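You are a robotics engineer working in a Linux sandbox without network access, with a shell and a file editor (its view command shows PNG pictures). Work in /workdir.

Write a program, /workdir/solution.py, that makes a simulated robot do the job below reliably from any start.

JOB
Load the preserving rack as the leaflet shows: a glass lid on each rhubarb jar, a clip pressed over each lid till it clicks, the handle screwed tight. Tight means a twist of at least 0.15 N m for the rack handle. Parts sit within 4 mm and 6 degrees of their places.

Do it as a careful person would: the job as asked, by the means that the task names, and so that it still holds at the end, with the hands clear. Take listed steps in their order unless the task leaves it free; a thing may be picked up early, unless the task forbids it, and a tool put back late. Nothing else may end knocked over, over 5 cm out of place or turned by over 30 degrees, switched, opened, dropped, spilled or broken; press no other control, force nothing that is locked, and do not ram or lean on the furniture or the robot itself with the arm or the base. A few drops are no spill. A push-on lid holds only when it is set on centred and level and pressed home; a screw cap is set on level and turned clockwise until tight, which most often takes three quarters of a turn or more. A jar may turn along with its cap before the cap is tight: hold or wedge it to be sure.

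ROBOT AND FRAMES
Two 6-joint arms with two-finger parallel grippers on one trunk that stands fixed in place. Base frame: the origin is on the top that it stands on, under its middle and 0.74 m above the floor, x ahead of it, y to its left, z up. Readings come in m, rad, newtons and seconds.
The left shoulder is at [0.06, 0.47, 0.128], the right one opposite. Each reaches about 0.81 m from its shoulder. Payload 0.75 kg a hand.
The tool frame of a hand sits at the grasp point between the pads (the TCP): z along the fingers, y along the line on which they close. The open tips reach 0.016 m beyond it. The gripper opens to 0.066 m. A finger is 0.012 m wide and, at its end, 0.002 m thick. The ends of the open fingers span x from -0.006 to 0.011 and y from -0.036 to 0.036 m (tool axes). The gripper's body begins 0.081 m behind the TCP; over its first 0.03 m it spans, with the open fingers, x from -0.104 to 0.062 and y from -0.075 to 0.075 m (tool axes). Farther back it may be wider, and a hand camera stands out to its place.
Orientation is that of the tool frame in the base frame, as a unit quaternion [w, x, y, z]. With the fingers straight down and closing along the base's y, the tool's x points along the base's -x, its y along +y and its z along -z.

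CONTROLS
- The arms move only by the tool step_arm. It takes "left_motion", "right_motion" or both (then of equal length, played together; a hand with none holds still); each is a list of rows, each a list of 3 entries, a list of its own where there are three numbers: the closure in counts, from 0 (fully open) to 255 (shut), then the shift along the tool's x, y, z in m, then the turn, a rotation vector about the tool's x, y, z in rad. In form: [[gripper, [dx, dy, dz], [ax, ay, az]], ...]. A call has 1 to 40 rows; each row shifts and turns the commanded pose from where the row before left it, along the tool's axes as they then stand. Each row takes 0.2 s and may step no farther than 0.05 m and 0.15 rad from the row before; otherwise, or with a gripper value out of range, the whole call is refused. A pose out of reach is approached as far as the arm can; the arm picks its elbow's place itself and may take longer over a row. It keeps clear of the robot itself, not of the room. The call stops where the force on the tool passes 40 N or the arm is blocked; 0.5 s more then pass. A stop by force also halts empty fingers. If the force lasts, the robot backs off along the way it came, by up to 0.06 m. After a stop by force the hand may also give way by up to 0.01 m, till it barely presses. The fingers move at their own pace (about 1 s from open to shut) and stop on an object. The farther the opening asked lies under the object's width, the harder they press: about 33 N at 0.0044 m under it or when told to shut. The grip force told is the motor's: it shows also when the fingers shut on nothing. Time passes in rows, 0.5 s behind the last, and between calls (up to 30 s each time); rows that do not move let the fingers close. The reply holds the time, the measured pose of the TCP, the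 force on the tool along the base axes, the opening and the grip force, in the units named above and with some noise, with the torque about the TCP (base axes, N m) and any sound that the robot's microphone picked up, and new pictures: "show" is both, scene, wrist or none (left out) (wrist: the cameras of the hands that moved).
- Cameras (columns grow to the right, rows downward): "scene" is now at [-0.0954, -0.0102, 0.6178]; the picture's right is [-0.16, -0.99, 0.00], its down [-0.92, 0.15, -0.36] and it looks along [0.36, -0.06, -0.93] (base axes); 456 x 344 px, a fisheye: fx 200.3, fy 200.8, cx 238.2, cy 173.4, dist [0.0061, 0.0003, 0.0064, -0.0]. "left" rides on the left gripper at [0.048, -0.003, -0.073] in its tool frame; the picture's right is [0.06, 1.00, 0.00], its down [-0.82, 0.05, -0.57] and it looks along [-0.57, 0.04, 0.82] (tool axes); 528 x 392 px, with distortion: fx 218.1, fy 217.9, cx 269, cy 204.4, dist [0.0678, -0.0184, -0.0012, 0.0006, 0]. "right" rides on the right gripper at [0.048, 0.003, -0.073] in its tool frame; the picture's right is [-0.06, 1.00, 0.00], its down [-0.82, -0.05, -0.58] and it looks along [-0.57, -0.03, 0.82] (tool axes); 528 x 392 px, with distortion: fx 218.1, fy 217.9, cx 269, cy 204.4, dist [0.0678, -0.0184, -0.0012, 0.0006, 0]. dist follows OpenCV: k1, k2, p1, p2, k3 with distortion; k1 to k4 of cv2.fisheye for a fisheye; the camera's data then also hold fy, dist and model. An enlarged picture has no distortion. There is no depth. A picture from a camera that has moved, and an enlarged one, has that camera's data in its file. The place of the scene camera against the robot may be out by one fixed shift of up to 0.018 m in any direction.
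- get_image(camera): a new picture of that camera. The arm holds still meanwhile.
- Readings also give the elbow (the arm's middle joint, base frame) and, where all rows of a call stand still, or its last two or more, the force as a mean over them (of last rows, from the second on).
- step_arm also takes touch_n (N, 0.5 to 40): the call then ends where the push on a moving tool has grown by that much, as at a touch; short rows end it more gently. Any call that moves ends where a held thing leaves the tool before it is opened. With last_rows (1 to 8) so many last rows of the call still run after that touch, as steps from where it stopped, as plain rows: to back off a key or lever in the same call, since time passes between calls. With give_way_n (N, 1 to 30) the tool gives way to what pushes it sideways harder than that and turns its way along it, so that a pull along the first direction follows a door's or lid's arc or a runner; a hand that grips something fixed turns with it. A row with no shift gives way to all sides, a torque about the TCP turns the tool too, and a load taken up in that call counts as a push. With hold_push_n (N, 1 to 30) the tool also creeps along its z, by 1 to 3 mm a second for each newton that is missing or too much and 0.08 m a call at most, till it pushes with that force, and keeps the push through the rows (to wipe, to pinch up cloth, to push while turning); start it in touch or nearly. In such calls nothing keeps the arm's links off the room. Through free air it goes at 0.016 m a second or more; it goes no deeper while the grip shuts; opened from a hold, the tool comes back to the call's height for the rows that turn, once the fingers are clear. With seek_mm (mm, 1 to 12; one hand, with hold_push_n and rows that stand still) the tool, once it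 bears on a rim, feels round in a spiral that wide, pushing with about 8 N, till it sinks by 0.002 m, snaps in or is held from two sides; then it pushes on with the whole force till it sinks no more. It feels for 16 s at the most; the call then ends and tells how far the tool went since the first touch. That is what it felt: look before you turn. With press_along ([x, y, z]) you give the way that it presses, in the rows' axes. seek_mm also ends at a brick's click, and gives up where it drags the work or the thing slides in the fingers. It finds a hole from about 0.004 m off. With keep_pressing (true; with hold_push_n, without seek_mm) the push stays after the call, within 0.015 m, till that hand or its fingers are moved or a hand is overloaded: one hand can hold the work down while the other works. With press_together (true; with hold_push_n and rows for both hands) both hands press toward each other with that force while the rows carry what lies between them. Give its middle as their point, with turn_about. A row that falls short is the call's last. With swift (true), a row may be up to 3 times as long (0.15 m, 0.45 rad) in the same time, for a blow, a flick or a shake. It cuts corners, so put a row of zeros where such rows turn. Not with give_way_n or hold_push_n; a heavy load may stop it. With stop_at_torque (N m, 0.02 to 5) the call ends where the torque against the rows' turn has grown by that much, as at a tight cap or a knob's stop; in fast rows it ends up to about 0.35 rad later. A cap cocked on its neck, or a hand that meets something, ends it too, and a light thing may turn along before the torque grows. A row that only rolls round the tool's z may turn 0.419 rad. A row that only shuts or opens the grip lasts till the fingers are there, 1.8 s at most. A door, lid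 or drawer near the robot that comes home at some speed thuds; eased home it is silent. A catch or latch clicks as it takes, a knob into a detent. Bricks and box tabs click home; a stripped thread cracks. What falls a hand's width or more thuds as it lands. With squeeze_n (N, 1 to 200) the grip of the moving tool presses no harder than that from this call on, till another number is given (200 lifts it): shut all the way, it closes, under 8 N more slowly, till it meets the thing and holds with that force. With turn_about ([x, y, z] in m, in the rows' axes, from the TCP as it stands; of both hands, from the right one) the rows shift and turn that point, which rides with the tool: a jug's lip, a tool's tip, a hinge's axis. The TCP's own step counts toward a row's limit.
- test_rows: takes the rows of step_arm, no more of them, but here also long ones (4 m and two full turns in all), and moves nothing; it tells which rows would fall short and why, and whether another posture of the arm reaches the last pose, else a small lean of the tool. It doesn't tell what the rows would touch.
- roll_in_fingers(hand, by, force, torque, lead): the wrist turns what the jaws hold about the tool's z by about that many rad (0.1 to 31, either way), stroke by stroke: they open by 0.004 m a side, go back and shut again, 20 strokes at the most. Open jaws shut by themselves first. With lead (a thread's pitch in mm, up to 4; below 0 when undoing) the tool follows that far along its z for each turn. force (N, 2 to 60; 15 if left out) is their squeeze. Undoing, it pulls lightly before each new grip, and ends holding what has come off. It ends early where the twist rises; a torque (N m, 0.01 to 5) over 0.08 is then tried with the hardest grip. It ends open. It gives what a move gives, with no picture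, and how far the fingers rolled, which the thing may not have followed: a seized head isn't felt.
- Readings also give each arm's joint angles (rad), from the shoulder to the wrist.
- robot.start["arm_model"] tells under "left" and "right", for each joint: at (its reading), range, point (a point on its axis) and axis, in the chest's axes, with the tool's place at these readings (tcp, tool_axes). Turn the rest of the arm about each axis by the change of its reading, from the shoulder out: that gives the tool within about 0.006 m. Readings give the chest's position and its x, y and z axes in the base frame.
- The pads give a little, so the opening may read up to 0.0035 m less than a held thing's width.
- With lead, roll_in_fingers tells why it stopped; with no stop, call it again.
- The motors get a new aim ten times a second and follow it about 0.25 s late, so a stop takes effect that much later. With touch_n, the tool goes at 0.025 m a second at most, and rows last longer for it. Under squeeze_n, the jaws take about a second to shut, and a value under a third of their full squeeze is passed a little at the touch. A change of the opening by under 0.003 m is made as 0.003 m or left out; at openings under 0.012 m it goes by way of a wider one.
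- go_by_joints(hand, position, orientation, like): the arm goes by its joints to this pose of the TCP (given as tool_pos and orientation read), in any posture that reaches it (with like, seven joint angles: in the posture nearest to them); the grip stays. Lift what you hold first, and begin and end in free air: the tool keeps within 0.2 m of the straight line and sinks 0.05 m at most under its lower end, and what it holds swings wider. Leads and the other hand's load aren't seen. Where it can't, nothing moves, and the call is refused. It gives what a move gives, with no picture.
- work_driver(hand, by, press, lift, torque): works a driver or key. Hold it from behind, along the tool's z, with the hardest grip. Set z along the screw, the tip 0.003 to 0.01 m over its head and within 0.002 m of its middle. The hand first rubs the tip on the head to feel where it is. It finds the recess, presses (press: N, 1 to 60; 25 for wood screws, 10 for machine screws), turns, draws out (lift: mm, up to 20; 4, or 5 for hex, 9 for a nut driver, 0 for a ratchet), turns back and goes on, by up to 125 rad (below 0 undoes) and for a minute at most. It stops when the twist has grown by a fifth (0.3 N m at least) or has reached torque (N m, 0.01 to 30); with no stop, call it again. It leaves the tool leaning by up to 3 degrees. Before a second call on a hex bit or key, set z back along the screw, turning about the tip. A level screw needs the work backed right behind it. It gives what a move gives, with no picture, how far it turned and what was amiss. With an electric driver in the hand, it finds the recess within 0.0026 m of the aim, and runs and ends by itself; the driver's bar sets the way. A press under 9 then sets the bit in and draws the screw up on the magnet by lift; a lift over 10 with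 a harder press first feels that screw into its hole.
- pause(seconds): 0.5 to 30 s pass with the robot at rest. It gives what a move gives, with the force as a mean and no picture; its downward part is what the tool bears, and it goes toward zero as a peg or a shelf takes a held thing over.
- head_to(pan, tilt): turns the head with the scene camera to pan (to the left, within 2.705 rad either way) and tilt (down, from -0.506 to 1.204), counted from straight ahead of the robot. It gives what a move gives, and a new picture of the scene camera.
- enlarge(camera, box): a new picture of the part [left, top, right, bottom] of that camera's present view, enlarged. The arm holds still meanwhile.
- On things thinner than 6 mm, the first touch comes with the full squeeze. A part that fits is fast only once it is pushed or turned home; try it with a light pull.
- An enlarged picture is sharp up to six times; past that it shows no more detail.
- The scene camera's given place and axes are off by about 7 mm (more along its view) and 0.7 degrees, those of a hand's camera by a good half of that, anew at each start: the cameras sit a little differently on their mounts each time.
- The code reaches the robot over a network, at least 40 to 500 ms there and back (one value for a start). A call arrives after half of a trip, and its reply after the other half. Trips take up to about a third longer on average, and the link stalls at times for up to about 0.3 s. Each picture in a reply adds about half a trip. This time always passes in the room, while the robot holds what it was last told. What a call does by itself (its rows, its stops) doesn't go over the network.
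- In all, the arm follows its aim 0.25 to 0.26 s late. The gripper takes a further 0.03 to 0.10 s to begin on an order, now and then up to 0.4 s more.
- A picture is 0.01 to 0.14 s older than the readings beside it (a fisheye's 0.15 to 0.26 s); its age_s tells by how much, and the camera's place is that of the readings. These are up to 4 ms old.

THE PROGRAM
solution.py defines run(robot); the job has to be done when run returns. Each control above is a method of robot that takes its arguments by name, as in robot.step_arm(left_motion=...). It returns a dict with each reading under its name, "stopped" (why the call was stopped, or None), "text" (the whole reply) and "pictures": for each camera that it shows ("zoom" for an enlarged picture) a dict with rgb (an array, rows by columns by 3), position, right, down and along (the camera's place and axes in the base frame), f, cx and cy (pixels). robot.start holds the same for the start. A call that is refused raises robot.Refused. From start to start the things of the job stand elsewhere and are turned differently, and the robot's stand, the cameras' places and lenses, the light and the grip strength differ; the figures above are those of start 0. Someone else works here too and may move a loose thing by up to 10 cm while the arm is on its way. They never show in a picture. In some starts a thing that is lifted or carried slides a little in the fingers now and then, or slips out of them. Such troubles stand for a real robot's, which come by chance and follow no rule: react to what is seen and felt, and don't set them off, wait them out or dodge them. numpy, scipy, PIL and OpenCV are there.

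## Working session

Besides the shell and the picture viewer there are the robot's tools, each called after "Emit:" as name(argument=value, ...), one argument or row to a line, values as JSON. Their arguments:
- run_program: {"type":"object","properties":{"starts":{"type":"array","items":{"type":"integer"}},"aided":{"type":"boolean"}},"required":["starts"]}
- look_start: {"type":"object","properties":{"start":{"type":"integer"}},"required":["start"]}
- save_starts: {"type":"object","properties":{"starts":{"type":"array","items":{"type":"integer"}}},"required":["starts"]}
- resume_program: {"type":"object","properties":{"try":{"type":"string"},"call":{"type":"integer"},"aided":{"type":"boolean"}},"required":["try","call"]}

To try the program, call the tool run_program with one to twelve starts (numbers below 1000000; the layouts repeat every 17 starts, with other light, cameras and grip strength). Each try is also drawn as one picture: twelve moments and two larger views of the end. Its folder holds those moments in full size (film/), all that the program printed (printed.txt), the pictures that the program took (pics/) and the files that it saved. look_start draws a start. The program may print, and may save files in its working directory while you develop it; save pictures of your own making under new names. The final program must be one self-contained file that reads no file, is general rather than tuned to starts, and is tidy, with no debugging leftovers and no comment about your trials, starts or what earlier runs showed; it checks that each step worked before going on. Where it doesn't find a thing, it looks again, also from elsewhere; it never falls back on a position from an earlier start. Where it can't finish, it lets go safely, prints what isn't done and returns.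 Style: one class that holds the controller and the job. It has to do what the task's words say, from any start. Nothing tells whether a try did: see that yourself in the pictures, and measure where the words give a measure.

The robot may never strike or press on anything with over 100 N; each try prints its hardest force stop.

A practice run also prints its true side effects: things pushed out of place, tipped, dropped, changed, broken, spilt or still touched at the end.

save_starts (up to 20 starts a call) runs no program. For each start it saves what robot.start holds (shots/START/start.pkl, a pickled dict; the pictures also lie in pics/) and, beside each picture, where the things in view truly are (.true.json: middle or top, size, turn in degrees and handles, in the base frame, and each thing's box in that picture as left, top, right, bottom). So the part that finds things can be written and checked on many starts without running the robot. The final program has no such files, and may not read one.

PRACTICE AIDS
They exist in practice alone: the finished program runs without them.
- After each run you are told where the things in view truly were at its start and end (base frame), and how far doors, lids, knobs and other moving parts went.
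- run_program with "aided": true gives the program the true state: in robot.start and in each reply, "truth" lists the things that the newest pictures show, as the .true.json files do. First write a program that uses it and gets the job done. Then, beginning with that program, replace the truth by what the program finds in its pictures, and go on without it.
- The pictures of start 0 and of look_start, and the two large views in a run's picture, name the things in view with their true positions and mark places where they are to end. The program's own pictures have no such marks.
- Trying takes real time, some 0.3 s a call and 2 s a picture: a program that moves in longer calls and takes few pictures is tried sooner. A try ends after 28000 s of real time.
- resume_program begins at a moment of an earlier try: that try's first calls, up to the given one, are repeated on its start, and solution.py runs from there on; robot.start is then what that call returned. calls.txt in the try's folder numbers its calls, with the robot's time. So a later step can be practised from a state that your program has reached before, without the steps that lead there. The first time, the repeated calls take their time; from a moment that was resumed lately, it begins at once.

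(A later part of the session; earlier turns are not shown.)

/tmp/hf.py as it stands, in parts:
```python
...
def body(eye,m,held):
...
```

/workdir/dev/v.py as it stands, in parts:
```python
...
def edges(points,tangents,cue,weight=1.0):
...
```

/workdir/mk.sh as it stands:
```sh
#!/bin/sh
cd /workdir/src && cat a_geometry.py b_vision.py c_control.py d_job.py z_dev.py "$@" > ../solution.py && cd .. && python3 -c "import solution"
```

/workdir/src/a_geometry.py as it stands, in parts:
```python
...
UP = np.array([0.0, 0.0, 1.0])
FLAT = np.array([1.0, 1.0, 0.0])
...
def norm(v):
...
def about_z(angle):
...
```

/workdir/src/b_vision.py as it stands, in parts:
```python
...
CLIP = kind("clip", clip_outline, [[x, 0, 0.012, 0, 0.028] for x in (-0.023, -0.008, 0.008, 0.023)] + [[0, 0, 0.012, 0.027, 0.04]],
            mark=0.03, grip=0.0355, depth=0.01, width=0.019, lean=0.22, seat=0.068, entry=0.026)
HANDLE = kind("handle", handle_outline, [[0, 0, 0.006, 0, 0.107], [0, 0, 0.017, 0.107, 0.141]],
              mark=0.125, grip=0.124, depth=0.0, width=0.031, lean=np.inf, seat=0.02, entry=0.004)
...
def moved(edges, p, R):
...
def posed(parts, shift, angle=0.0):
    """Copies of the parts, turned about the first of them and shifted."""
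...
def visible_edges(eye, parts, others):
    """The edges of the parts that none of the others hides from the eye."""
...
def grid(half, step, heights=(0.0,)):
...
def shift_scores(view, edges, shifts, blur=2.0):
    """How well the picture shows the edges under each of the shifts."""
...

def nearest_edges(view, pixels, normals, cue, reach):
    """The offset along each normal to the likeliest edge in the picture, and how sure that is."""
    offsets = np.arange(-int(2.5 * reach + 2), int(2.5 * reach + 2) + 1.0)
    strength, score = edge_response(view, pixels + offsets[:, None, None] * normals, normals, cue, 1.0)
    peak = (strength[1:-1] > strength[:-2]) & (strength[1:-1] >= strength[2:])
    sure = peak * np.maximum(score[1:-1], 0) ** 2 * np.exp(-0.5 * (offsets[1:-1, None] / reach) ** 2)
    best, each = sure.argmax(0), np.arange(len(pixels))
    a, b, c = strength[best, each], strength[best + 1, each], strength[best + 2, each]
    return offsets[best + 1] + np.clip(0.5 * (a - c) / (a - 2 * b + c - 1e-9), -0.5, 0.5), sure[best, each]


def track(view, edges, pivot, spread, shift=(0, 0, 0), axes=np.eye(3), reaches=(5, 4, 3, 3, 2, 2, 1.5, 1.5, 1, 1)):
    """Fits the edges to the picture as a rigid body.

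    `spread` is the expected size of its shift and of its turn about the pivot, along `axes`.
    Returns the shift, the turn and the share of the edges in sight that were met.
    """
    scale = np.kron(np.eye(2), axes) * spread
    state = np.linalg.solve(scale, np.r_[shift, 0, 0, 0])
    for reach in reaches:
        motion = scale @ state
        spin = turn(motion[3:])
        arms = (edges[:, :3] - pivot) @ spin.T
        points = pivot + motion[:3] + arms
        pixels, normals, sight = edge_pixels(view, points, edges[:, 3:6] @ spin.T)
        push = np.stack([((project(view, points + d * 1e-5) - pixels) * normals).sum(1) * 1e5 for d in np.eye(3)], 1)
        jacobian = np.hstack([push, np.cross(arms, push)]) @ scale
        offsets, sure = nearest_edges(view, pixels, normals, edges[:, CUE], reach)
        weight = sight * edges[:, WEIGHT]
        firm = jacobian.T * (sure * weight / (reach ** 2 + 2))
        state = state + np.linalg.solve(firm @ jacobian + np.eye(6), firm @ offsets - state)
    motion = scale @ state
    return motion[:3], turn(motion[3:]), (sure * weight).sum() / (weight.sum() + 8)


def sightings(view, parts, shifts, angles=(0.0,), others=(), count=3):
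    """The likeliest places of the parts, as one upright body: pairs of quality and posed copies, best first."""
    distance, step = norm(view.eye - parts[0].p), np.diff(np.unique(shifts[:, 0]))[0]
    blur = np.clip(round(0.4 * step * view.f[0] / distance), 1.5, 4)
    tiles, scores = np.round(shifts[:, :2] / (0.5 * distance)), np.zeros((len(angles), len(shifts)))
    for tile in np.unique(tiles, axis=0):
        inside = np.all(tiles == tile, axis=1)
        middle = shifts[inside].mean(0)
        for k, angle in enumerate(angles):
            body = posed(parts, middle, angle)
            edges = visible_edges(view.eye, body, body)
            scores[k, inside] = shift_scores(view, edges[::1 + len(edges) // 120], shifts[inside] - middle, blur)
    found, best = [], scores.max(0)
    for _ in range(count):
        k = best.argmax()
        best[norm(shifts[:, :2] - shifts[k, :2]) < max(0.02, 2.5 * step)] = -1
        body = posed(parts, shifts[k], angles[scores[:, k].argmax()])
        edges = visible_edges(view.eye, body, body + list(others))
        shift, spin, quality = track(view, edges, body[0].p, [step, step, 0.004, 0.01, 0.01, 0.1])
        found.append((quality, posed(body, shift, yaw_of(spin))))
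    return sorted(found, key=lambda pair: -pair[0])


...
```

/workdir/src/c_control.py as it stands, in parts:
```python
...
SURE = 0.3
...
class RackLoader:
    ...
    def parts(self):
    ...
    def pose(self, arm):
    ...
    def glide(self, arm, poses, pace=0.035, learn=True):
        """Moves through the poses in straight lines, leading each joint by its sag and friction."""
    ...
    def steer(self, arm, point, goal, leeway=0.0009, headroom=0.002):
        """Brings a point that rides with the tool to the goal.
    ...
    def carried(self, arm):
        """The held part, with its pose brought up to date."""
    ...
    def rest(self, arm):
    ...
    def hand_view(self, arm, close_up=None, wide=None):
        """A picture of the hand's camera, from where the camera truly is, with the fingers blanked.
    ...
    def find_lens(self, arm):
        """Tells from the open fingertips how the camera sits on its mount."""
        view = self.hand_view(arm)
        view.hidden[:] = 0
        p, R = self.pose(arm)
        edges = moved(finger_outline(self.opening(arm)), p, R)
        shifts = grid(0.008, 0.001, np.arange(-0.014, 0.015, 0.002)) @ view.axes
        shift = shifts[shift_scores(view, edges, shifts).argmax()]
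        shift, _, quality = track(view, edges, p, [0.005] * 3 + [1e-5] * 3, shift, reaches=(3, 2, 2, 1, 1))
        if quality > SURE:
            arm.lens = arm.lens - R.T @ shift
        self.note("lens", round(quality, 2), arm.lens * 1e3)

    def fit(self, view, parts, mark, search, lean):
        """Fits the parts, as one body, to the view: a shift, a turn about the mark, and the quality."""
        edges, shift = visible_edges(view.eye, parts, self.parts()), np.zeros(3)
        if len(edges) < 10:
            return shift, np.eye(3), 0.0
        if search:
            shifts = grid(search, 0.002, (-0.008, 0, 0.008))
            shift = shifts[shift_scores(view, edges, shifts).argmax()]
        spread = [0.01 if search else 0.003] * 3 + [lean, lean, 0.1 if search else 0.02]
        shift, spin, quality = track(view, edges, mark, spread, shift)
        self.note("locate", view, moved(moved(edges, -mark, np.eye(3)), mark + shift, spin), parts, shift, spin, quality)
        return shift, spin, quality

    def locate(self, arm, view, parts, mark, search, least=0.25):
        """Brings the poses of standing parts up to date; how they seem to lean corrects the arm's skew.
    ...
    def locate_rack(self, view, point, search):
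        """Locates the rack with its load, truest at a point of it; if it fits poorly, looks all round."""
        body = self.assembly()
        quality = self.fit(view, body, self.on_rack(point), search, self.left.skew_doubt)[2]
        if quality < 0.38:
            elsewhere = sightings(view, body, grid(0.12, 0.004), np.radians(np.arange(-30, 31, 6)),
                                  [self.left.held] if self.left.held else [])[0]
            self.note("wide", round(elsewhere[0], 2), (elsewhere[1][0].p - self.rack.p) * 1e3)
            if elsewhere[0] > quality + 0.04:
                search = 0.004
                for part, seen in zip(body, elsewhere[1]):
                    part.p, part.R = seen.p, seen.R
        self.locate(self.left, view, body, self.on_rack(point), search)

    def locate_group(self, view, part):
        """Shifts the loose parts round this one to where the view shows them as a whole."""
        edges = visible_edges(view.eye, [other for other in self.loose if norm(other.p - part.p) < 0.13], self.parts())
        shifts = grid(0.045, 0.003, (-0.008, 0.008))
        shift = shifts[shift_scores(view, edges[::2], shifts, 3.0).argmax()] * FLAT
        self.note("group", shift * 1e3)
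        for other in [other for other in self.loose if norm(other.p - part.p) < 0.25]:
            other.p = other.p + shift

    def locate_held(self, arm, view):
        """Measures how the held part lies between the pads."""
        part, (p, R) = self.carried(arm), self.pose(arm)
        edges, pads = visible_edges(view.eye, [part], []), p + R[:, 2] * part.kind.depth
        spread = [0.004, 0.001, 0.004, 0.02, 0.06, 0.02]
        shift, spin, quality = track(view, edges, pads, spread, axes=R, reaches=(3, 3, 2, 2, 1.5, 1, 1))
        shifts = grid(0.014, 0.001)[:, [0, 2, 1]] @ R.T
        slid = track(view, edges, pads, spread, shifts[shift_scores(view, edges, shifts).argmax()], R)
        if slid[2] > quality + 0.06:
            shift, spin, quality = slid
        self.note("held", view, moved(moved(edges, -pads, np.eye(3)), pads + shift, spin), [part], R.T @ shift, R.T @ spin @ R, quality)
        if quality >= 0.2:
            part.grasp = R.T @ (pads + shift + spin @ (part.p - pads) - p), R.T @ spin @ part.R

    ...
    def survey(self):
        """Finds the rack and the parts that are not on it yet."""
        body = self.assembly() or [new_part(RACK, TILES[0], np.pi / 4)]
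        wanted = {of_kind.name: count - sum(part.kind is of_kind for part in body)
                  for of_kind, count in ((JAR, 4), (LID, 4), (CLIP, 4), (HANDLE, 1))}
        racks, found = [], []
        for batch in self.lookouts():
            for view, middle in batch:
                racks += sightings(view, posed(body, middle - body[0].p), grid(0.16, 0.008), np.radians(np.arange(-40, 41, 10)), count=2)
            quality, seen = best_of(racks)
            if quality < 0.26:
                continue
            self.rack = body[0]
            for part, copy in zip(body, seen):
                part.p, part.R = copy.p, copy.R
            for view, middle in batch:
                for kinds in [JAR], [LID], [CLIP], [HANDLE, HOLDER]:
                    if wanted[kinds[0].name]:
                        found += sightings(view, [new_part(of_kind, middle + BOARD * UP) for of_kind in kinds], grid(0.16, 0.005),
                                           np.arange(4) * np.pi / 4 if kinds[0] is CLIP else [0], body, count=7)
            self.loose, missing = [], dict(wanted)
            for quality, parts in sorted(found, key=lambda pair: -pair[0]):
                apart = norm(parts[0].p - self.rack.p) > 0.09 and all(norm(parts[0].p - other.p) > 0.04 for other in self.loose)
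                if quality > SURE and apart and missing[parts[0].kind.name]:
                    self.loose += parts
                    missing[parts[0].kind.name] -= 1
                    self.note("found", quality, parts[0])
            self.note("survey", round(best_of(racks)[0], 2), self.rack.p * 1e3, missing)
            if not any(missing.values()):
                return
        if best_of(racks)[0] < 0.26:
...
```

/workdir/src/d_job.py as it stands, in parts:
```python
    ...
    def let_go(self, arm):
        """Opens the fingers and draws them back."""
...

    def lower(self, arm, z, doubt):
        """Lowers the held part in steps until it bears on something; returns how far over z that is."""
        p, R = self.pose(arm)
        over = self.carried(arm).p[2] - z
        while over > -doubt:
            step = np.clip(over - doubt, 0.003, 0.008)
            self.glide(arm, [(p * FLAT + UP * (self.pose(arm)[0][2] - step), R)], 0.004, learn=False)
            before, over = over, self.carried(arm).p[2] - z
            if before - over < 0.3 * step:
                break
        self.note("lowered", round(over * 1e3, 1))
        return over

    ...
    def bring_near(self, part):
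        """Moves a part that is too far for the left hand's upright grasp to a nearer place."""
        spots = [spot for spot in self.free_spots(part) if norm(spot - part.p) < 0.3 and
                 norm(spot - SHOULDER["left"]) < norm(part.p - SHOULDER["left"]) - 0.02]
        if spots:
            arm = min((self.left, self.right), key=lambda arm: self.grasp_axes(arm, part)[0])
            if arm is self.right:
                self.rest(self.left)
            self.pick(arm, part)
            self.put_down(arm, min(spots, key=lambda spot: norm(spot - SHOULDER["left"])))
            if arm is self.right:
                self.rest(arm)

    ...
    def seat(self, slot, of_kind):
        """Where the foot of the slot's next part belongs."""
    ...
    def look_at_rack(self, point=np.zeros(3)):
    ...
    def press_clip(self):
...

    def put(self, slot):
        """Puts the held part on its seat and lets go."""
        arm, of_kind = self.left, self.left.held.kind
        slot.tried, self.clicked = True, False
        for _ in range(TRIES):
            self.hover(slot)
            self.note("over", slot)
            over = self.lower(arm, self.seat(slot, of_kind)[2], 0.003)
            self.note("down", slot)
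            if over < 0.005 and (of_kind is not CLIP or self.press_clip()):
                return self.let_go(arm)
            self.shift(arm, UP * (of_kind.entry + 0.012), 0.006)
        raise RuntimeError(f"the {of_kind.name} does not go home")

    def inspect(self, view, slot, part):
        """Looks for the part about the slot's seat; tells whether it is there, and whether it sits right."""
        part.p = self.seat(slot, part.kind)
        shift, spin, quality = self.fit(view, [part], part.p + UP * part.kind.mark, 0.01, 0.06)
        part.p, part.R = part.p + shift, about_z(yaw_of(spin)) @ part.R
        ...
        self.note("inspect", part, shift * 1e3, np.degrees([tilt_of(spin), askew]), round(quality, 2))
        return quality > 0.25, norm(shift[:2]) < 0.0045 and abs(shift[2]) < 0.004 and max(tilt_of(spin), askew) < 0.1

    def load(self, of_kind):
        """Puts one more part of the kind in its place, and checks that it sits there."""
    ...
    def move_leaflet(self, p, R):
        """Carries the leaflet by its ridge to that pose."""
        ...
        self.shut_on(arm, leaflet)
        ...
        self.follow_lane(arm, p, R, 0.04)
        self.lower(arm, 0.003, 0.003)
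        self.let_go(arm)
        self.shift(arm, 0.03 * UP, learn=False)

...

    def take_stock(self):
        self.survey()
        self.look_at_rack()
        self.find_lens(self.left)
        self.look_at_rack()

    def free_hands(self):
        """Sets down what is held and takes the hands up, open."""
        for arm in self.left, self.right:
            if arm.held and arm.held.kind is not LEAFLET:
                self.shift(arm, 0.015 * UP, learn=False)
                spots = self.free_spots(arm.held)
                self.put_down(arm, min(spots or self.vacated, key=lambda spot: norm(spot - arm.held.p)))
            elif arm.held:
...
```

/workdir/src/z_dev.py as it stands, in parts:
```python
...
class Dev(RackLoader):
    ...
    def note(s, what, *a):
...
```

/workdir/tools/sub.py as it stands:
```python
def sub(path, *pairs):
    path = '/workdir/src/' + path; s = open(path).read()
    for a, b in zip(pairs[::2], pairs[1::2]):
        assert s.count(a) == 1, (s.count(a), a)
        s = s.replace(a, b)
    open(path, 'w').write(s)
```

```bash
cd /workdir; python3 - <<'E'
import sys; sys.path.insert(0,'/workdir/tools')
from sub import sub
sub('b_vision.py',
'''    scale = np.kron(np.eye(2), axes) * spread
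''','''    if len(edges) < 10:
        return np.array(shift, float), np.eye(3), 0.0
    scale = np.kron(np.eye(2), axes) * spread
''',
'''def nearest_edges(''','''def peaks(shifts, scores, count, apart):
    """The indices of the best scores whose shifts lie apart from each other."""
    scores, found = scores.copy(), []
    for _ in range(count):
        if scores.max() > -np.inf:
            found.append(scores.argmax())
            scores[norm(shifts[:, :2] - shifts[found[-1], :2]) < apart] = -np.inf
    return found


def nearest_edges(''',
'''    found, best = [], scores.max(0)
    for _ in range(count):
        k = best.argmax()
        best[norm(shifts[:, :2] - shifts[k, :2]) < max(0.02, 2.5 * step)] = -1
''','''    found = []
    for k in peaks(shifts, scores.max(0), count, max(0.02, 2.5 * step)):
''')
s=open('/workdir/src/c_control.py').read()
a=s.index('    def locate_group'); b=s.index('    def locate_held')
open('/workdir/src/c_control.py','w').write(s[:a]+s[b:])
sub('c_control.py',
'''        edges, shift = visible_edges(view.eye, parts, self.parts()), np.zeros(3)
        if len(edges) < 10:
            return shift, np.eye(3), 0.0
        if search:
            shifts = grid(search, 0.002, (-0.008, 0, 0.008))
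            shift = shifts[shift_scores(view, edges, shifts).argmax()]
        spread = [0.01 if search else 0.003] * 3 + [lean, lean, 0.1 if search else 0.02]
        shift, spin, quality = track(view, edges, mark, spread, shift)
''','''        edges, shifts = visible_edges(view.eye, parts, self.parts()), [np.zeros(3)]
        if search and len(edges):
            shifts = grid(search, 0.002, (-0.008, 0, 0.008))
            shifts = shifts[peaks(shifts, shift_scores(view, edges[::1 + len(edges) // 300], shifts), 4, 0.008)]
        spread = [0.01 if search else 0.003] * 3 + [lean, lean, 0.1 if search else 0.02]
        shift, spin, quality = max((track(view, edges, mark, spread, shift) for shift in shifts), key=lambda fit: fit[2])
''',
'''        self.note("locate", view, moved(moved(edges, -mark, np.eye(3)), mark + shift, spin), parts, shift, spin, quality)
''','''        self.note("locate", view, moved(moved(edges, -mark, np.eye(3)), mark + shift, spin), parts, shift, spin, quality)
''',
"            if elsewhere[0] > quality + 0.04:","            if elsewhere[0] > max(quality + 0.06, 0.35):",
'''            for view, middle in batch:
                racks += sightings(view, posed(body, middle - body[0].p), grid(0.16, 0.008), np.radians(np.arange(-40, 41, 10)), count=2)
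''','''            for view, middle in batch:
                racks += sightings(view, posed(body, (middle - body[0].p) * FLAT), grid(0.16, 0.008),
                                   np.radians(np.arange(-40, 41, 10)), count=2)
''',
"norm(parts[0].p - self.rack.p) > 0.09","norm((parts[0].p - self.rack.p)[:2]) > 0.09")
sub('d_job.py',
'''        view = self.hand_view(arm)
        self.locate_group(view, part)
        self.locate(arm, view, [part], part.p + UP * of_kind.mark, 0.016, SURE)
''','''        self.locate(arm, self.hand_view(arm), [part], part.p + UP * of_kind.mark, 0.026, SURE)
''',
'''    def lower(self, arm, z, doubt):
        """Lowers the held part in steps until it bears on something; returns how far over z that is."""
        p, R = self.pose(arm)
        over = self.carried(arm).p[2] - z
        while over > -doubt:
            step = np.clip(over - doubt, 0.003, 0.008)
            self.glide(arm, [(p * FLAT + UP * (self.pose(arm)[0][2] - step), R)], 0.004, learn=False)
            before, over = over, self.carried(arm).p[2] - z
            if before - over < 0.3 * step:
                break
''','''    def lower(self, arm, z, doubt, least_step=0.0025):
        """Lowers the held part in steps until it bears on something; returns how far over z that is.

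        Within `doubt` of z the steps are small, and it goes no farther than that under z.
        """
        p, R = self.pose(arm)
        over = self.carried(arm).p[2] - z
        while over > -doubt:
            step = np.clip(over - doubt, least_step, 0.008)
            p = p - step * UP
            self.glide(arm, [(p, R)], 0.004, learn=False)
            before, over = over, self.carried(arm).p[2] - z
            if before - over < 0.3 * step and self.pose(arm)[0][2] - p[2] > 0.0025:
                break
''',
'''    def put(self, slot):''','''    def find_stud(self):
        """Sinks the handle's foot onto the stud; tells whether it is on.

        The pictures leave the distance along the line of sight in doubt.  A touch on the stud, off its
        middle, settles that and gives the height under which the foot can only have sunk.
        """
        arm, handle = self.left, self.left.held
        top = self.seat(self.stud, HANDLE) + UP * HANDLE.entry
        sight = top - self.hand_view(arm).eye
        level = about_z(np.arctan2(sight[1], sight[0]))
        self.steer(arm, handle.grasp[0], top + level @ [0.0045, 0, 0.005])
        over = self.lower(arm, top[2], 0.006, 0.0015)
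        self.note("down", self.stud)
        if abs(over) > 0.006:
            return False
        top = top + sight * over / sight[2]
        for along, across in (0, 0), (-1, 0), (1, 0), (0, 1), (0, -1), (-2, 0), (-1, 1), (-1, -1), (1, 1), (1, -1), (2, 0):
            self.shift(arm, 0.007 * UP, 0.004)
            self.steer(arm, handle.grasp[0], top + level @ [0.0016 * along, 0.0016 * across, 0.003], 0.0006, 0.0012)
            self.note("over", self.stud)
            sunk = self.lower(arm, top[2] - HANDLE.entry, 0.008, 0.0015) < 0.0016
            self.locate_held(arm, self.hand_view(arm))
            self.note("down", self.stud)
            if sunk and -0.007 < self.carried(arm).p[2] - top[2] < -0.002:
                return True
        return False

    def set_home(self, slot):
        """Brings the hovering part onto its seat; tells whether it got there."""
        of_kind = self.left.held.kind
        if of_kind is HANDLE:
            return self.find_stud()
        over = self.lower(self.left, self.seat(slot, of_kind)[2], 0.005)
        return over < max(0.0035, of_kind.entry / 3) and (of_kind is not CLIP or self.press_clip())

    def put(self, slot):''',
'''            over = self.lower(arm, self.seat(slot, of_kind)[2], 0.003)
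            self.note("down", slot)
            if over < 0.005 and (of_kind is not CLIP or self.press_clip()):
''','''            if self.set_home(slot):
''',
"norm(shift[:2]) < 0.0045 and abs(shift[2]) < 0.004 and","norm(shift[:2]) < 0.0045 and -0.006 < shift[2] < 0.0045 and",
'''    def take_stock(self):
        self.survey()
        self.look_at_rack()
        self.find_lens(self.left)
        self.look_at_rack()
''','''    def take_stock(self):
        """Surveys the table, and corrects that by how far off the hand finds the rack to be."""
        self.survey()
        seen = self.rack.p
        self.look_at_rack()
        self.find_lens(self.left)
        self.look_at_rack()
        self.note("error", (self.rack.p - seen) * 1e3)
        if norm(self.rack.p - seen) < 0.04:
            self.scene_shift = self.scene_shift + self.rack.p - seen
            for part in self.loose:
                part.p = part.p + (self.rack.p - seen) * FLAT
''',
'''        self.rest(self.left)
        self.survey()
''','''        self.rest(self.left)
        self.take_stock()
''',
'''        self.lower(arm, 0.003, 0.003)
        self.let_go(arm)
        self.shift(arm, 0.03''','''        self.lower(arm, 0.002, 0.004)
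        self.let_go(arm)
        self.shift(arm, 0.03''',
"self.lower(arm, 0.003, 0.003)","self.lower(arm, 0.002, 0.004)")
E
grep -h "locate rack" runs/022_*/notes.txt | awk '{for(i=1;i<=NF;i++) if($i=="q") print $(i+1)}' | uniq | sort | uniq -c | awk '{printf "%s:%s ",$2,$1}'; grep -B3 -A2 " wide " runs/022_start24/notes.txt | cut -c1-130
```

```text
0.35:1 0.36:1 0.39:3 0.40:1 0.41:2 0.42:4 0.43:5 0.44:8 0.45:8 0.46:5 0.47:6 0.48:7 0.49:8 0.50:4 0.51:4 0.52:3 0.53:6 0.54:3 0.55:3 0.56:2 0.57:1 0.59:1 0.60:1 424 TEXT left hand out of reach, approached as far as the arm can: row 1 (row 1: the arm can't take that pose from this posture; s
425   glide l [-1.9  0.3 45. ] err [ -4.5  -1.  -31.3] trim [  2.9   6.9 -50.   -5.4  50.    1.4] F [ 0.4 -0.6 -6.1]
427 locate rack shift [-0.7  0.3  0. ] turn [-0.4 -0.6 -0.3] q 0.36 skew [-0.  0. -0.]
427 wide 0.32 [68.9 63.   1.3]
427 locate rack shift [-0.7  0.3  0. ] turn [-0.4 -0.6 -0.3] q 0.36 skew [-0.  0. -0.]
427 locate clip shift [-0.9 -0.3 -1.8] turn [0.3 0.  2.5] q 0.49 skew [-0.2  0.4 -0. ]
--
546 TEXT left hand out of reach, approached as far as the arm can: row 1 (row 1: the arm can't take that pose from this posture; s
547   glide l [-2.4  0.5 44.9] err [ -6.4   0.9 -28.8] trim [ -0.9   2.3 -50.   -0.5  50.    0.3] F [-0.6 -1.3 -6.7]
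549 locate rack shift [ 1.2 -2.  -0. ] turn [ 0.3  0.3 -1.1] q 0.35 skew [ 0.1  0.  -0. ]
549 wide 0.31 [ 1.  -0.5  0.3]
549 locate rack shift [ 1.2 -2.  -0. ] turn [ 0.3  0.3 -1.1] q 0.35 skew [ 0.1  0.  -0. ]
549 locate clip shift [-1.1  0.8 -0.3] turn [-0.2 -0.1 -0.1] q 0.48 skew [ 0.1 -0.2 -0. ]
```

```bash
cd /workdir; grep -h "TEXT" runs/022_*/notes.txt | grep -v heard | cut -c1-420; python3 - <<'E'
import pickle,numpy as np
np.set_printoptions(precision=3,suppress=True,linewidth=200)
L=pickle.load(open('/workdir/runs/022_start24/log.pkl','rb'))
for i in range(419,428):
    c,k,r,_=L[i]
    if 'left_tool_pos' in r: print(i+1,c,{a:b for a,b in k.items() if a!='left_motion'},len(k.get('left_motion',[])),np.array(r['left_tool_pos']),np.array(r['left_joint angles']),r['left_opening'],r['left_ft_force'], np.array(k['left_motion'][0][1:]).ravel() if 'left_motion' in k else '')
E
```

```text
424 TEXT left hand out of reach, approached as far as the arm can: row 1 (row 1: the arm can't take that pose from this posture; short by 0.0 m and 0.052 rad)
546 TEXT left hand out of reach, approached as far as the arm can: row 1 (row 1: the arm can't take that pose from this posture; short by 0.0 m and 0.052 rad)
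420 step_arm {} 2 [0.321 0.043 0.115] [1.021 0.529 0.    1.185 0.007 1.422 0.255] 0.0187 [2.5, -3.5, 8.6] [ 0.     0.     0.004 -0.     0.    -0.   ]
421 step_arm {} 2 [0.321 0.042 0.114] [1.021 0.527 0.    1.19  0.007 1.414 0.255] 0.0187 [4.9, -7.8, 16.5] [ 0.     0.     0.004 -0.     0.    -0.   ]
422 step_arm {'hold_push_n': 14, 'press_along': [0.010566034788048417, 0.011135070322065574, 0.9998821776178328]} 10 [0.321 0.042 0.114] [1.021 0.522 0.    1.197 0.007 1.401 0.255] 0.0187 [3.5, -4.6, 17.4] [0 0 0 0 0 0]
423 step_arm {'hold_push_n': 22, 'press_along': [0.017623480599085133, 0.012614823229724794, 0.9997651119970407]} 10 [0.322 0.04  0.111] [1.021 0.513 0.    1.223 0.009 1.365 0.255] 0.019 [2.7, -5.3, 25.7] [0 0 0 0 0 0]
424 step_arm {} 1 [0.322 0.04  0.111] [1.021 0.513 0.    1.225 0.009 1.363 0.255] 0.036 [3.2, -4.8, 3.1] [0 0 0 0 0 0]
425 step_arm {} 6 [0.318 0.045 0.125] [1.023 0.48  0.    1.23  0.007 1.389 0.257] 0.036 [0.4, -0.6, -6.1] [-0.001 -0.002 -0.021  0.007 -0.025 -0.001]
426 step_arm {} 1 [0.317 0.045 0.126] [1.023 0.478 0.    1.23  0.01  1.389 0.257] 0.066 [1.6, -3.0, -4.9] [0 0 0 0 0 0]
428 step_arm {} 1 [0.317 0.045 0.129] [1.023 0.475 0.    1.227 0.01  1.393 0.257] 0.066 [2.7, -3.7, -3.7] [0 0 0 0 0 0]
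```

```bash
cd /workdir; wc -l src/*.py; cat src/c_control.py
```

```text
  150 src/a_geometry.py
  374 src/b_vision.py
    1 src/blob.py
  393 src/c_control.py
  465 src/d_job.py
   35 src/t1.py
   50 src/t2.py
   16 src/t3.py
   39 src/t4.py
    4 src/t5.py
   56 src/z_dev.py
 1583 total


# ---------------------------------------------------------------- the job

TRIES = 4
SURE = 0.3
TIGHT = 0.3
TILES = [np.array([x, y, 0.0]) for x in (0.1, 0.4, 0.7) for y in (-0.25, 0.05, 0.35)]

# The leaflet stands in the left arm's way.  It waits behind the arm, and gets there by this lane
# (x, y, yaw in degrees) between the arm's foot and the camera's mast.
LANE = [(np.array([x, y, 0.0]), about_z(np.radians(yaw))) for x, y, yaw in
        ((0.15, 0.265, 25), (0.05, 0.235, 8), (-0.05, 0.205, 5), (-0.14, 0.18, 12), (-0.21, 0.14, 30))]
RIDGE_AXES = turn([np.radians(150), 0, 0]) @ about_y(0.2)
RIDGE_GRASP = RIDGE + 0.012 * RIDGE_AXES[:, 2]


class RackLoader:
    """The controller of the two arms and the job itself.  A step that goes wrong raises RuntimeError."""

    def __init__(self, robot):
        self.robot, self.now, self.clicked = robot, robot.start, False
        self.left, self.right = self.new_arm("left"), self.new_arm("right")
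        self.scene_shift = np.zeros(3)
        self.leaflet = self.leaflet_home = self.rack = None
        self.cups = [SimpleNamespace(point=cup, parts=[], tried=False) for cup in CUPS]
        self.stud = SimpleNamespace(point=np.zeros(3), parts=[], tried=False)
        self.loose, self.vacated = [], []

    @staticmethod
    def new_arm(name):
        # aim: the commanded pose; way: how each joint last turned; trim and usual_trim: what the lag
        # model misses; skew: the turn from the read to the true axes; lens: the camera's shift.
        return SimpleNamespace(name=name, aim=None, aim_known=False, jaws=OPEN, held=None,
                               way=np.zeros(6), trim=np.zeros(6), usual_trim=np.zeros(6),
                               skew=np.eye(3), skew_doubt=0.06, lens=np.zeros(3))

    def assembly(self):
        """The rack and what is in place on it."""
        return [self.rack] + [part for slot in (*self.cups, self.stud) for part in slot.parts] if self.rack else []

    def parts(self):
        for arm in self.left, self.right:
            if arm.held:
                self.carried(arm)
        return self.assembly() + self.loose + ([self.leaflet] if self.leaflet else [])

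    # ------------------------------------------------------------ readings

    def call(self, control, **arguments):
        reply = getattr(self.robot, control)(**arguments)
        if "left_tool_pos" in reply:
            self.now = reply
        self.clicked |= any(sound in line for line in reply["text"].splitlines() if line.startswith("heard")
                            for sound in ("snap", "click"))
        return reply

    def read_pose(self, arm):
        w, x, y, z = self.now[arm.name + "_orientation"]
        return np.array(self.now[arm.name + "_tool_pos"]), Rotation.from_quat([x, y, z, w]).as_matrix()

    def read_joints(self, arm):
        rough = np.delete(self.now[arm.name + "_joint angles"], 2) * ([-1, 1, 1, -1, 1, -1] if arm is self.left else 1)
        return joints_for(arm.name, *self.read_pose(arm), rough)

    def opening(self, arm):
        return self.now[arm.name + "_opening"]

    def twist(self, arm):
        """The torque against a clockwise turn of the tool."""
        return -self.read_pose(arm)[1][:, 2] @ self.now[arm.name + "_wrist_torque"]

    @staticmethod
    def skew_at(arm, p):
        waist = about_z(bearing(arm.name, p))
        return waist @ arm.skew @ waist.T

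    def pose(self, arm):
        p, R = self.read_pose(arm)
        return p, self.skew_at(arm, p) @ R

    # ------------------------------------------------------------ motion

    def fix_aim(self, arm):
        """Makes the commanded pose known by commanding one; the hand must be in free air."""
        if not arm.aim_known:
            p, R = self.read_pose(arm)
            self.call("go_by_joints", hand=arm.name, position=(p + 0.012 * UP).tolist(),
                      orientation=list(self.now[arm.name + "_orientation"]))
            arm.aim, arm.aim_known, arm.trim = (p + 0.012 * UP, R), True, arm.usual_trim

    def lose_aim(self, arm):
        q = self.read_joints(arm)
        arm.aim, arm.aim_known = chain(arm.name, q + joint_lag(arm.name, q)[0])[2], False

    def play(self, arm, rows, **options):
        """Runs the rows, and tells whether they ran to their end."""
        for first in range(0, len(rows), 40):
            reply = self.call("step_arm", **{arm.name + "_motion": rows[first:first + 40]}, **options)
            stop = reply["stopped"] or ""
            arm.aim_known &= not stop and "out of reach" not in reply["text"]
            if stop:
                arm.aim, arm.way = self.read_pose(arm), np.zeros(6)
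            if arm.held and ("left the tool" in stop or self.opening(arm) < arm.held.kind.width / 2):
                lost, arm.held = self.carried(arm), None
                raise RuntimeError(f"the {lost.kind.name} slipped out of the fingers")
            if stop and "stop_at_torque" in options:
                return False
            if stop:
                raise RuntimeError(stop)
        return True

    @staticmethod
    def still(arm, count=1):
        return [[arm.jaws, [0, 0, 0], [0, 0, 0]]] * count

    @staticmethod
    def rows_to(arm, pose):
        rows = []
        for p, R in between(arm.aim, pose, 0.049, 0.148):
            last_p, last_R = arm.aim
            rows.append([arm.jaws, (last_R.T @ (p - last_p)).tolist(), turn_of(last_R.T @ R).tolist()])
            arm.aim = p, R
        return rows

    def glide(self, arm, poses, pace=0.035, learn=True):
        """Moves through the poses in straight lines, leading each joint by its sag and friction."""
        q, start, rows, shoulder_way = self.read_joints(arm), self.pose(arm), [], arm.way[1]
        origin = start[0]
        for end in poses:
            for p, R in between(start, end, pace, min(0.12, 4 * pace + 0.02)):
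                ahead = joints_for(arm.name, p, self.skew_at(arm, p).T @ R, q)
                arm.way, q = np.clip(arm.way + (ahead - q) / 0.002, -1, 1), ahead
                if arm.aim_known and (norm(p - origin) > 0.05 or arm.way[1] * shoulder_way < -0.5):
                    arm.trim = arm.usual_trim
                sag, play = joint_lag(arm.name, q)
                rows += self.rows_to(arm, chain(arm.name, q + sag + arm.way * play + arm.trim)[2])
            start = end
        self.play(arm, rows + self.still(arm))
        if learn:
            arm.trim = np.clip(arm.trim + q - self.read_joints(arm), -0.05, 0.05)
            if arm.aim_known:
                arm.usual_trim = 0.93 * arm.usual_trim + 0.07 * arm.trim

    def shift(self, arm, step, pace=0.01, learn=True):
        p, R = self.pose(arm)
        self.glide(arm, [(p + step, R)], pace, learn)

    def steer(self, arm, point, goal, leeway=0.0009, headroom=0.002):
        """Brings a point that rides with the tool to the goal.

        The last millimetres sideways are left to the wrist, whose joints have the least friction.
        """
        for _ in range(6):
            p, R = self.pose(arm)
            miss, lever = goal - p - R @ point, R @ (point + [0, 0, HAND])
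            if abs(miss[2]) > headroom or norm(miss[:2]) > 0.004:
                self.shift(arm, miss, 0.008)
            elif norm(miss[:2]) > leeway and -lever[2] > 0.7 * norm(lever):
                step = miss * FLAT - UP * (miss[:2] @ lever[:2]) / lever[2]
                turned = turn(np.cross(lever, step) / (lever @ lever)) @ R
                self.glide(arm, [(p + (turned - R)[:, 2] * HAND, turned)])
            else:
                return

    def roll(self, arm, angle, step=0.4, **options):
        count = int(np.ceil(abs(angle) / step + 1e-9))
        arm.aim = arm.aim[0], arm.aim[1] @ about_z(angle)
        return self.play(arm, [[arm.jaws, [0, 0, 0], [0, 0, angle / count]]] * count + self.still(arm), **options)

    def grip(self, arm, opening):
        arm.jaws = int(round(SHUT * (1 - opening / FULL_OPENING)))
        self.play(arm, self.still(arm))

    # ------------------------------------------------------------ room to move

    def carried(self, arm):
        """The held part, with its pose brought up to date."""
        part = arm.held
        p, R = self.pose(arm)
        part.p, part.R = p + R @ part.grasp[0], R @ part.grasp[1]
        return part

    def obstacles(self, but=None):
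        """Rows of x, y, radius and top for everything that stands about."""
        return np.reshape([[*(part.p + part.R @ [x, y, 0])[:2], radius, part.p[2] + top]
                           for part in without(self.parts(), [self.left.held, self.right.held, but])
                           for x, y, radius, _, top in part.kind.solids], (-1, 4))

    @staticmethod
    def intrusion(points, obstacles, margin, ground=0.0):
        """How far the points would have to rise to clear the obstacles within the margin."""
        near = norm(points[:, None, :2] - obstacles[:, :2]) < obstacles[:, 2] + margin
        return ((near * obstacles[:, 3]).max(1, initial=ground) - points[:, 2]).max()

    def bulk(self, arm):
        """Points on the gripper and on the foot of what it holds, in tool axes."""
        points = [gripper_points(self.opening(arm))]
        if arm.held:
            p, R = arm.held.grasp
            points += [(ring(radius, foot, n=8)[:, :3] + [x, y, 0]) @ R.T + p for x, y, radius, foot, _ in arm.held.kind.solids]
        return np.vstack(points)

    def raised_path(self, arm, stops):
        """Poses from here through the stops, raised over what is in the way; a held part stays low."""
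        poses, bulk, obstacles = [self.pose(arm)], self.bulk(arm), self.obstacles()
        for stop in stops:
            poses += between(poses[-1], stop, 0.015, 0.07)
        places = np.array([p for p, _ in poses])
        along = np.r_[0, np.cumsum(norm(np.diff(places[:, :2], axis=0)))]
        gap = 0.014 if arm.held else 0.03
        least = places[:, 2] + gap + [self.intrusion(p + bulk @ R.T, obstacles, 0.012, BOARD) for p, R in poses]
        apart = np.abs(along[:, None] - along)
        places[:, 2] = np.max([(least - np.maximum(apart - 0.015, 0)).max(1),
                               places[0, 2] - 0.5 * along, places[-1, 2] - 0.5 * apart[-1]], axis=0)
        return [(p, R) for p, (_, R) in zip(places, poses)]

    def travel(self, arm, p, R):
        """Goes to the pose, round or over what is in the way."""
        self.fix_aim(arm)
        start_p, start_R = self.pose(arm)
        half_turned, across = start_R @ turn(turn_of(start_R.T @ R) / 2), unit(np.cross(UP, p - start_p))

        def cost(poses):
            places = np.array([place for place, _ in poses])
            length = norm(np.diff(places[:, :2], axis=0)).sum()
            return length * (1 + 20 * places[:, 2].mean()) + sum(not in_reach(arm.name, *pose) for pose in poses)

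        poses = min((self.raised_path(arm, [((start_p + p) / 2 + aside * across, half_turned), (p, R)])
                     for aside in (0, -0.04, 0.04, -0.08, 0.08, -0.13, 0.13)), key=cost)
        if arm.held:
            self.glide(arm, poses + [(p, R)], 0.022)
        else:
            self.glide(arm, poses[::2] + [poses[-1], (p, R)], 0.04)

    def rest(self, arm):
        if abs(self.read_joints(arm)[5]) > 1.5:
            self.roll(arm, -self.read_joints(arm)[5])
        self.travel(arm, SHOULDER[arm.name] * FLAT + [0.3, 0, 0.24], hand_axes(0))

    # ------------------------------------------------------------ seeing with the hands

    def hand_view(self, arm, close_up=None, wide=None):
        """A picture of the hand's camera, from where the camera truly is, with the fingers blanked.

        With a wide view at hand, it can be enlarged round the point `close_up`.
        """
        if wide:
            corner = np.clip(project(wide, close_up) - [60, 45], 0, np.array(wide.hidden.shape[::-1]) - [120, 90])
            picture = self.call("enlarge", camera=arm.name, box=np.r_[corner, corner + [120, 90]].astype(int).tolist())
        else:
            picture = self.call("get_image", camera=arm.name)
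        view = make_view(picture["pictures"]["zoom" if wide else arm.name])
        p, R = self.pose(arm)
        skew = self.skew_at(arm, p)
        view.eye, view.axes = p + skew @ (view.eye - p) + R @ arm.lens, view.axes @ skew.T
        w = self.opening(arm) / 2
        corners = np.array([[0.01, w - 0.002, 0.019], [-0.006, w - 0.002, 0.019], [-0.03, w + 0.002, -0.05],
                            [0.02, w + 0.004, -0.06], [0.03, w + 0.05, -0.055], [0.022, w + 0.026, -0.02]])
        for side in (-1, 1):
            rim = np.linspace(corners, np.roll(corners, -1, 0), 6).reshape(-1, 3) * [1, side, 1]
            cv2.fillConvexPoly(view.hidden, cv2.convexHull(project(view, rim @ R.T + p).astype(np.int32)), 1)
        return view

    def find_lens(self, arm):
        """Tells from the open fingertips how the camera sits on its mount."""
        view = self.hand_view(arm)
        view.hidden[:] = 0
        p, R = self.pose(arm)
        edges = moved(finger_outline(self.opening(arm)), p, R)
        shifts = grid(0.008, 0.001, np.arange(-0.014, 0.015, 0.002)) @ view.axes
        shift = shifts[shift_scores(view, edges, shifts).argmax()]
        shift, _, quality = track(view, edges, p, [0.005] * 3 + [1e-5] * 3, shift, reaches=(3, 2, 2, 1, 1))
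        if quality > SURE:
            arm.lens = arm.lens - R.T @ shift
        self.note("lens", round(quality, 2), arm.lens * 1e3)

    def fit(self, view, parts, mark, search, lean):
        """Fits the parts, as one body, to the view: a shift, a turn about the mark, and the quality."""
        edges, shifts = visible_edges(view.eye, parts, self.parts()), [np.zeros(3)]
        if search and len(edges):
            shifts = grid(search, 0.002, (-0.008, 0, 0.008))
            shifts = shifts[peaks(shifts, shift_scores(view, edges[::1 + len(edges) // 300], shifts), 4, 0.008)]
        spread = [0.01 if search else 0.003] * 3 + [lean, lean, 0.1 if search else 0.02]
        shift, spin, quality = max((track(view, edges, mark, spread, shift) for shift in shifts), key=lambda fit: fit[2])
        self.note("locate", view, moved(moved(edges, -mark, np.eye(3)), mark + shift, spin), parts, shift, spin, quality)
        return shift, spin, quality

    def locate(self, arm, view, parts, mark, search, least=0.25):
        """Brings the poses of standing parts up to date; how they seem to lean corrects the arm's skew.

        `mark` is the point of them that is to come out truest.
        """
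        shift, spin, quality = self.fit(view, parts, mark, search, arm.skew_doubt)
        if quality < least:
            raise RuntimeError(f"the {parts[0].kind.name} is not where it was")
        p, yaw = self.pose(arm)[0], about_z(yaw_of(spin))
        level = turn(-turn_of(spin @ yaw.T) * (1.0 if arm.skew_doubt > 0.03 else 0.6))
        waist = about_z(bearing(arm.name, p))
        arm.skew, arm.skew_doubt = waist.T @ level @ waist @ arm.skew, max(0.02, arm.skew_doubt / 2)
        view.eye, view.axes = p + level @ (view.eye - p), view.axes @ level.T
        for part in parts:
            part.p, part.R = p + level @ (mark + shift - p) + yaw @ (part.p - mark), yaw @ part.R

    def locate_rack(self, view, point, search):
        """Locates the rack with its load, truest at a point of it; if it fits poorly, looks all round."""
        body = self.assembly()
        quality = self.fit(view, body, self.on_rack(point), search, self.left.skew_doubt)[2]
        if quality < 0.38:
            elsewhere = sightings(view, body, grid(0.12, 0.004), np.radians(np.arange(-30, 31, 6)),
                                  [self.left.held] if self.left.held else [])[0]
            self.note("wide", round(elsewhere[0], 2), (elsewhere[1][0].p - self.rack.p) * 1e3)
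            if elsewhere[0] > max(quality + 0.06, 0.35):
                search = 0.004
                for part, seen in zip(body, elsewhere[1]):
                    part.p, part.R = seen.p, seen.R
        self.locate(self.left, view, body, self.on_rack(point), search)

    def locate_held(self, arm, view):
        """Measures how the held part lies between the pads."""
        part, (p, R) = self.carried(arm), self.pose(arm)
        edges, pads = visible_edges(view.eye, [part], []), p + R[:, 2] * part.kind.depth
        spread = [0.004, 0.001, 0.004, 0.02, 0.06, 0.02]
        shift, spin, quality = track(view, edges, pads, spread, axes=R, reaches=(3, 3, 2, 2, 1.5, 1, 1))
        shifts = grid(0.014, 0.001)[:, [0, 2, 1]] @ R.T
        slid = track(view, edges, pads, spread, shifts[shift_scores(view, edges, shifts).argmax()], R)
        if slid[2] > quality + 0.06:
            shift, spin, quality = slid
        self.note("held", view, moved(moved(edges, -pads, np.eye(3)), pads + shift, spin), [part], R.T @ shift, R.T @ spin @ R, quality)
        if quality >= 0.2:
            part.grasp = R.T @ (pads + shift + spin @ (part.p - pads) - p), R.T @ spin @ part.R

    # ------------------------------------------------------------ seeing the whole table

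    def scene_view(self, control, **arguments):
        view = make_view(*self.call(control, camera="scene", **arguments)["pictures"].values())
        view.eye = view.eye + self.scene_shift
        return view

    def face(self, pan, tilt):
        self.call("head_to", pan=pan, tilt=tilt)
        return self.scene_view("get_image")

    def lookouts(self):
        """Batches of views, each with the middle of the ground it covers: from the head, then from the hands."""
        overview, batch = self.face(0.3, 1.05), []
        for middle in TILES:
            corners = project(overview, middle + grid(0.19, 0.19, (0, 0.12)))
            box = np.clip([corners.min(0), corners.max(0)], 0, overview.hidden.shape[::-1])
            batch.append((self.scene_view("enlarge", box=box.round().astype(int).ravel().tolist()), middle))
        yield batch
        for arm, x, y in (self.left, 0.6, 0.3), (self.left, 0.45, 0.05), (self.right, 0.2, -0.15):
            middle = np.array([x, y, 0.0])
            heading = bearing(arm.name, middle)
            self.travel(arm, middle + about_z(heading) @ [-0.09, 0, 0.22], hand_axes(heading, 0.1))
            view = self.hand_view(arm)
            self.rest(arm)
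            yield [(view, middle)]

    def survey(self):
        """Finds the rack and the parts that are not on it yet."""
        body = self.assembly() or [new_part(RACK, TILES[0], np.pi / 4)]
        wanted = {of_kind.name: count - sum(part.kind is of_kind for part in body)
                  for of_kind, count in ((JAR, 4), (LID, 4), (CLIP, 4), (HANDLE, 1))}
        racks, found = [], []
        for batch in self.lookouts():
            for view, middle in batch:
                racks += sightings(view, posed(body, (middle - body[0].p) * FLAT), grid(0.16, 0.008),
                                   np.radians(np.arange(-40, 41, 10)), count=2)
            quality, seen = best_of(racks)
            if quality < 0.26:
                continue
            self.rack = body[0]
            for part, copy in zip(body, seen):
                part.p, part.R = copy.p, copy.R
            for view, middle in batch:
                for kinds in [JAR], [LID], [CLIP], [HANDLE, HOLDER]:
                    if wanted[kinds[0].name]:
                        found += sightings(view, [new_part(of_kind, middle + BOARD * UP) for of_kind in kinds], grid(0.16, 0.005),
                                           np.arange(4) * np.pi / 4 if kinds[0] is CLIP else [0], body, count=7)
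            self.loose, missing = [], dict(wanted)
            for quality, parts in sorted(found, key=lambda pair: -pair[0]):
                apart = norm((parts[0].p - self.rack.p)[:2]) > 0.09 and all(norm(parts[0].p - other.p) > 0.04 for other in self.loose)
                if quality > SURE and apart and missing[parts[0].kind.name]:
                    self.loose += parts
                    missing[parts[0].kind.name] -= 1
                    self.note("found", quality, parts[0])
            self.note("survey", round(best_of(racks)[0], 2), self.rack.p * 1e3, missing)
            if not any(missing.values()):
                return
        if best_of(racks)[0] < 0.26:
            raise RuntimeError("the rack is not in sight")
```

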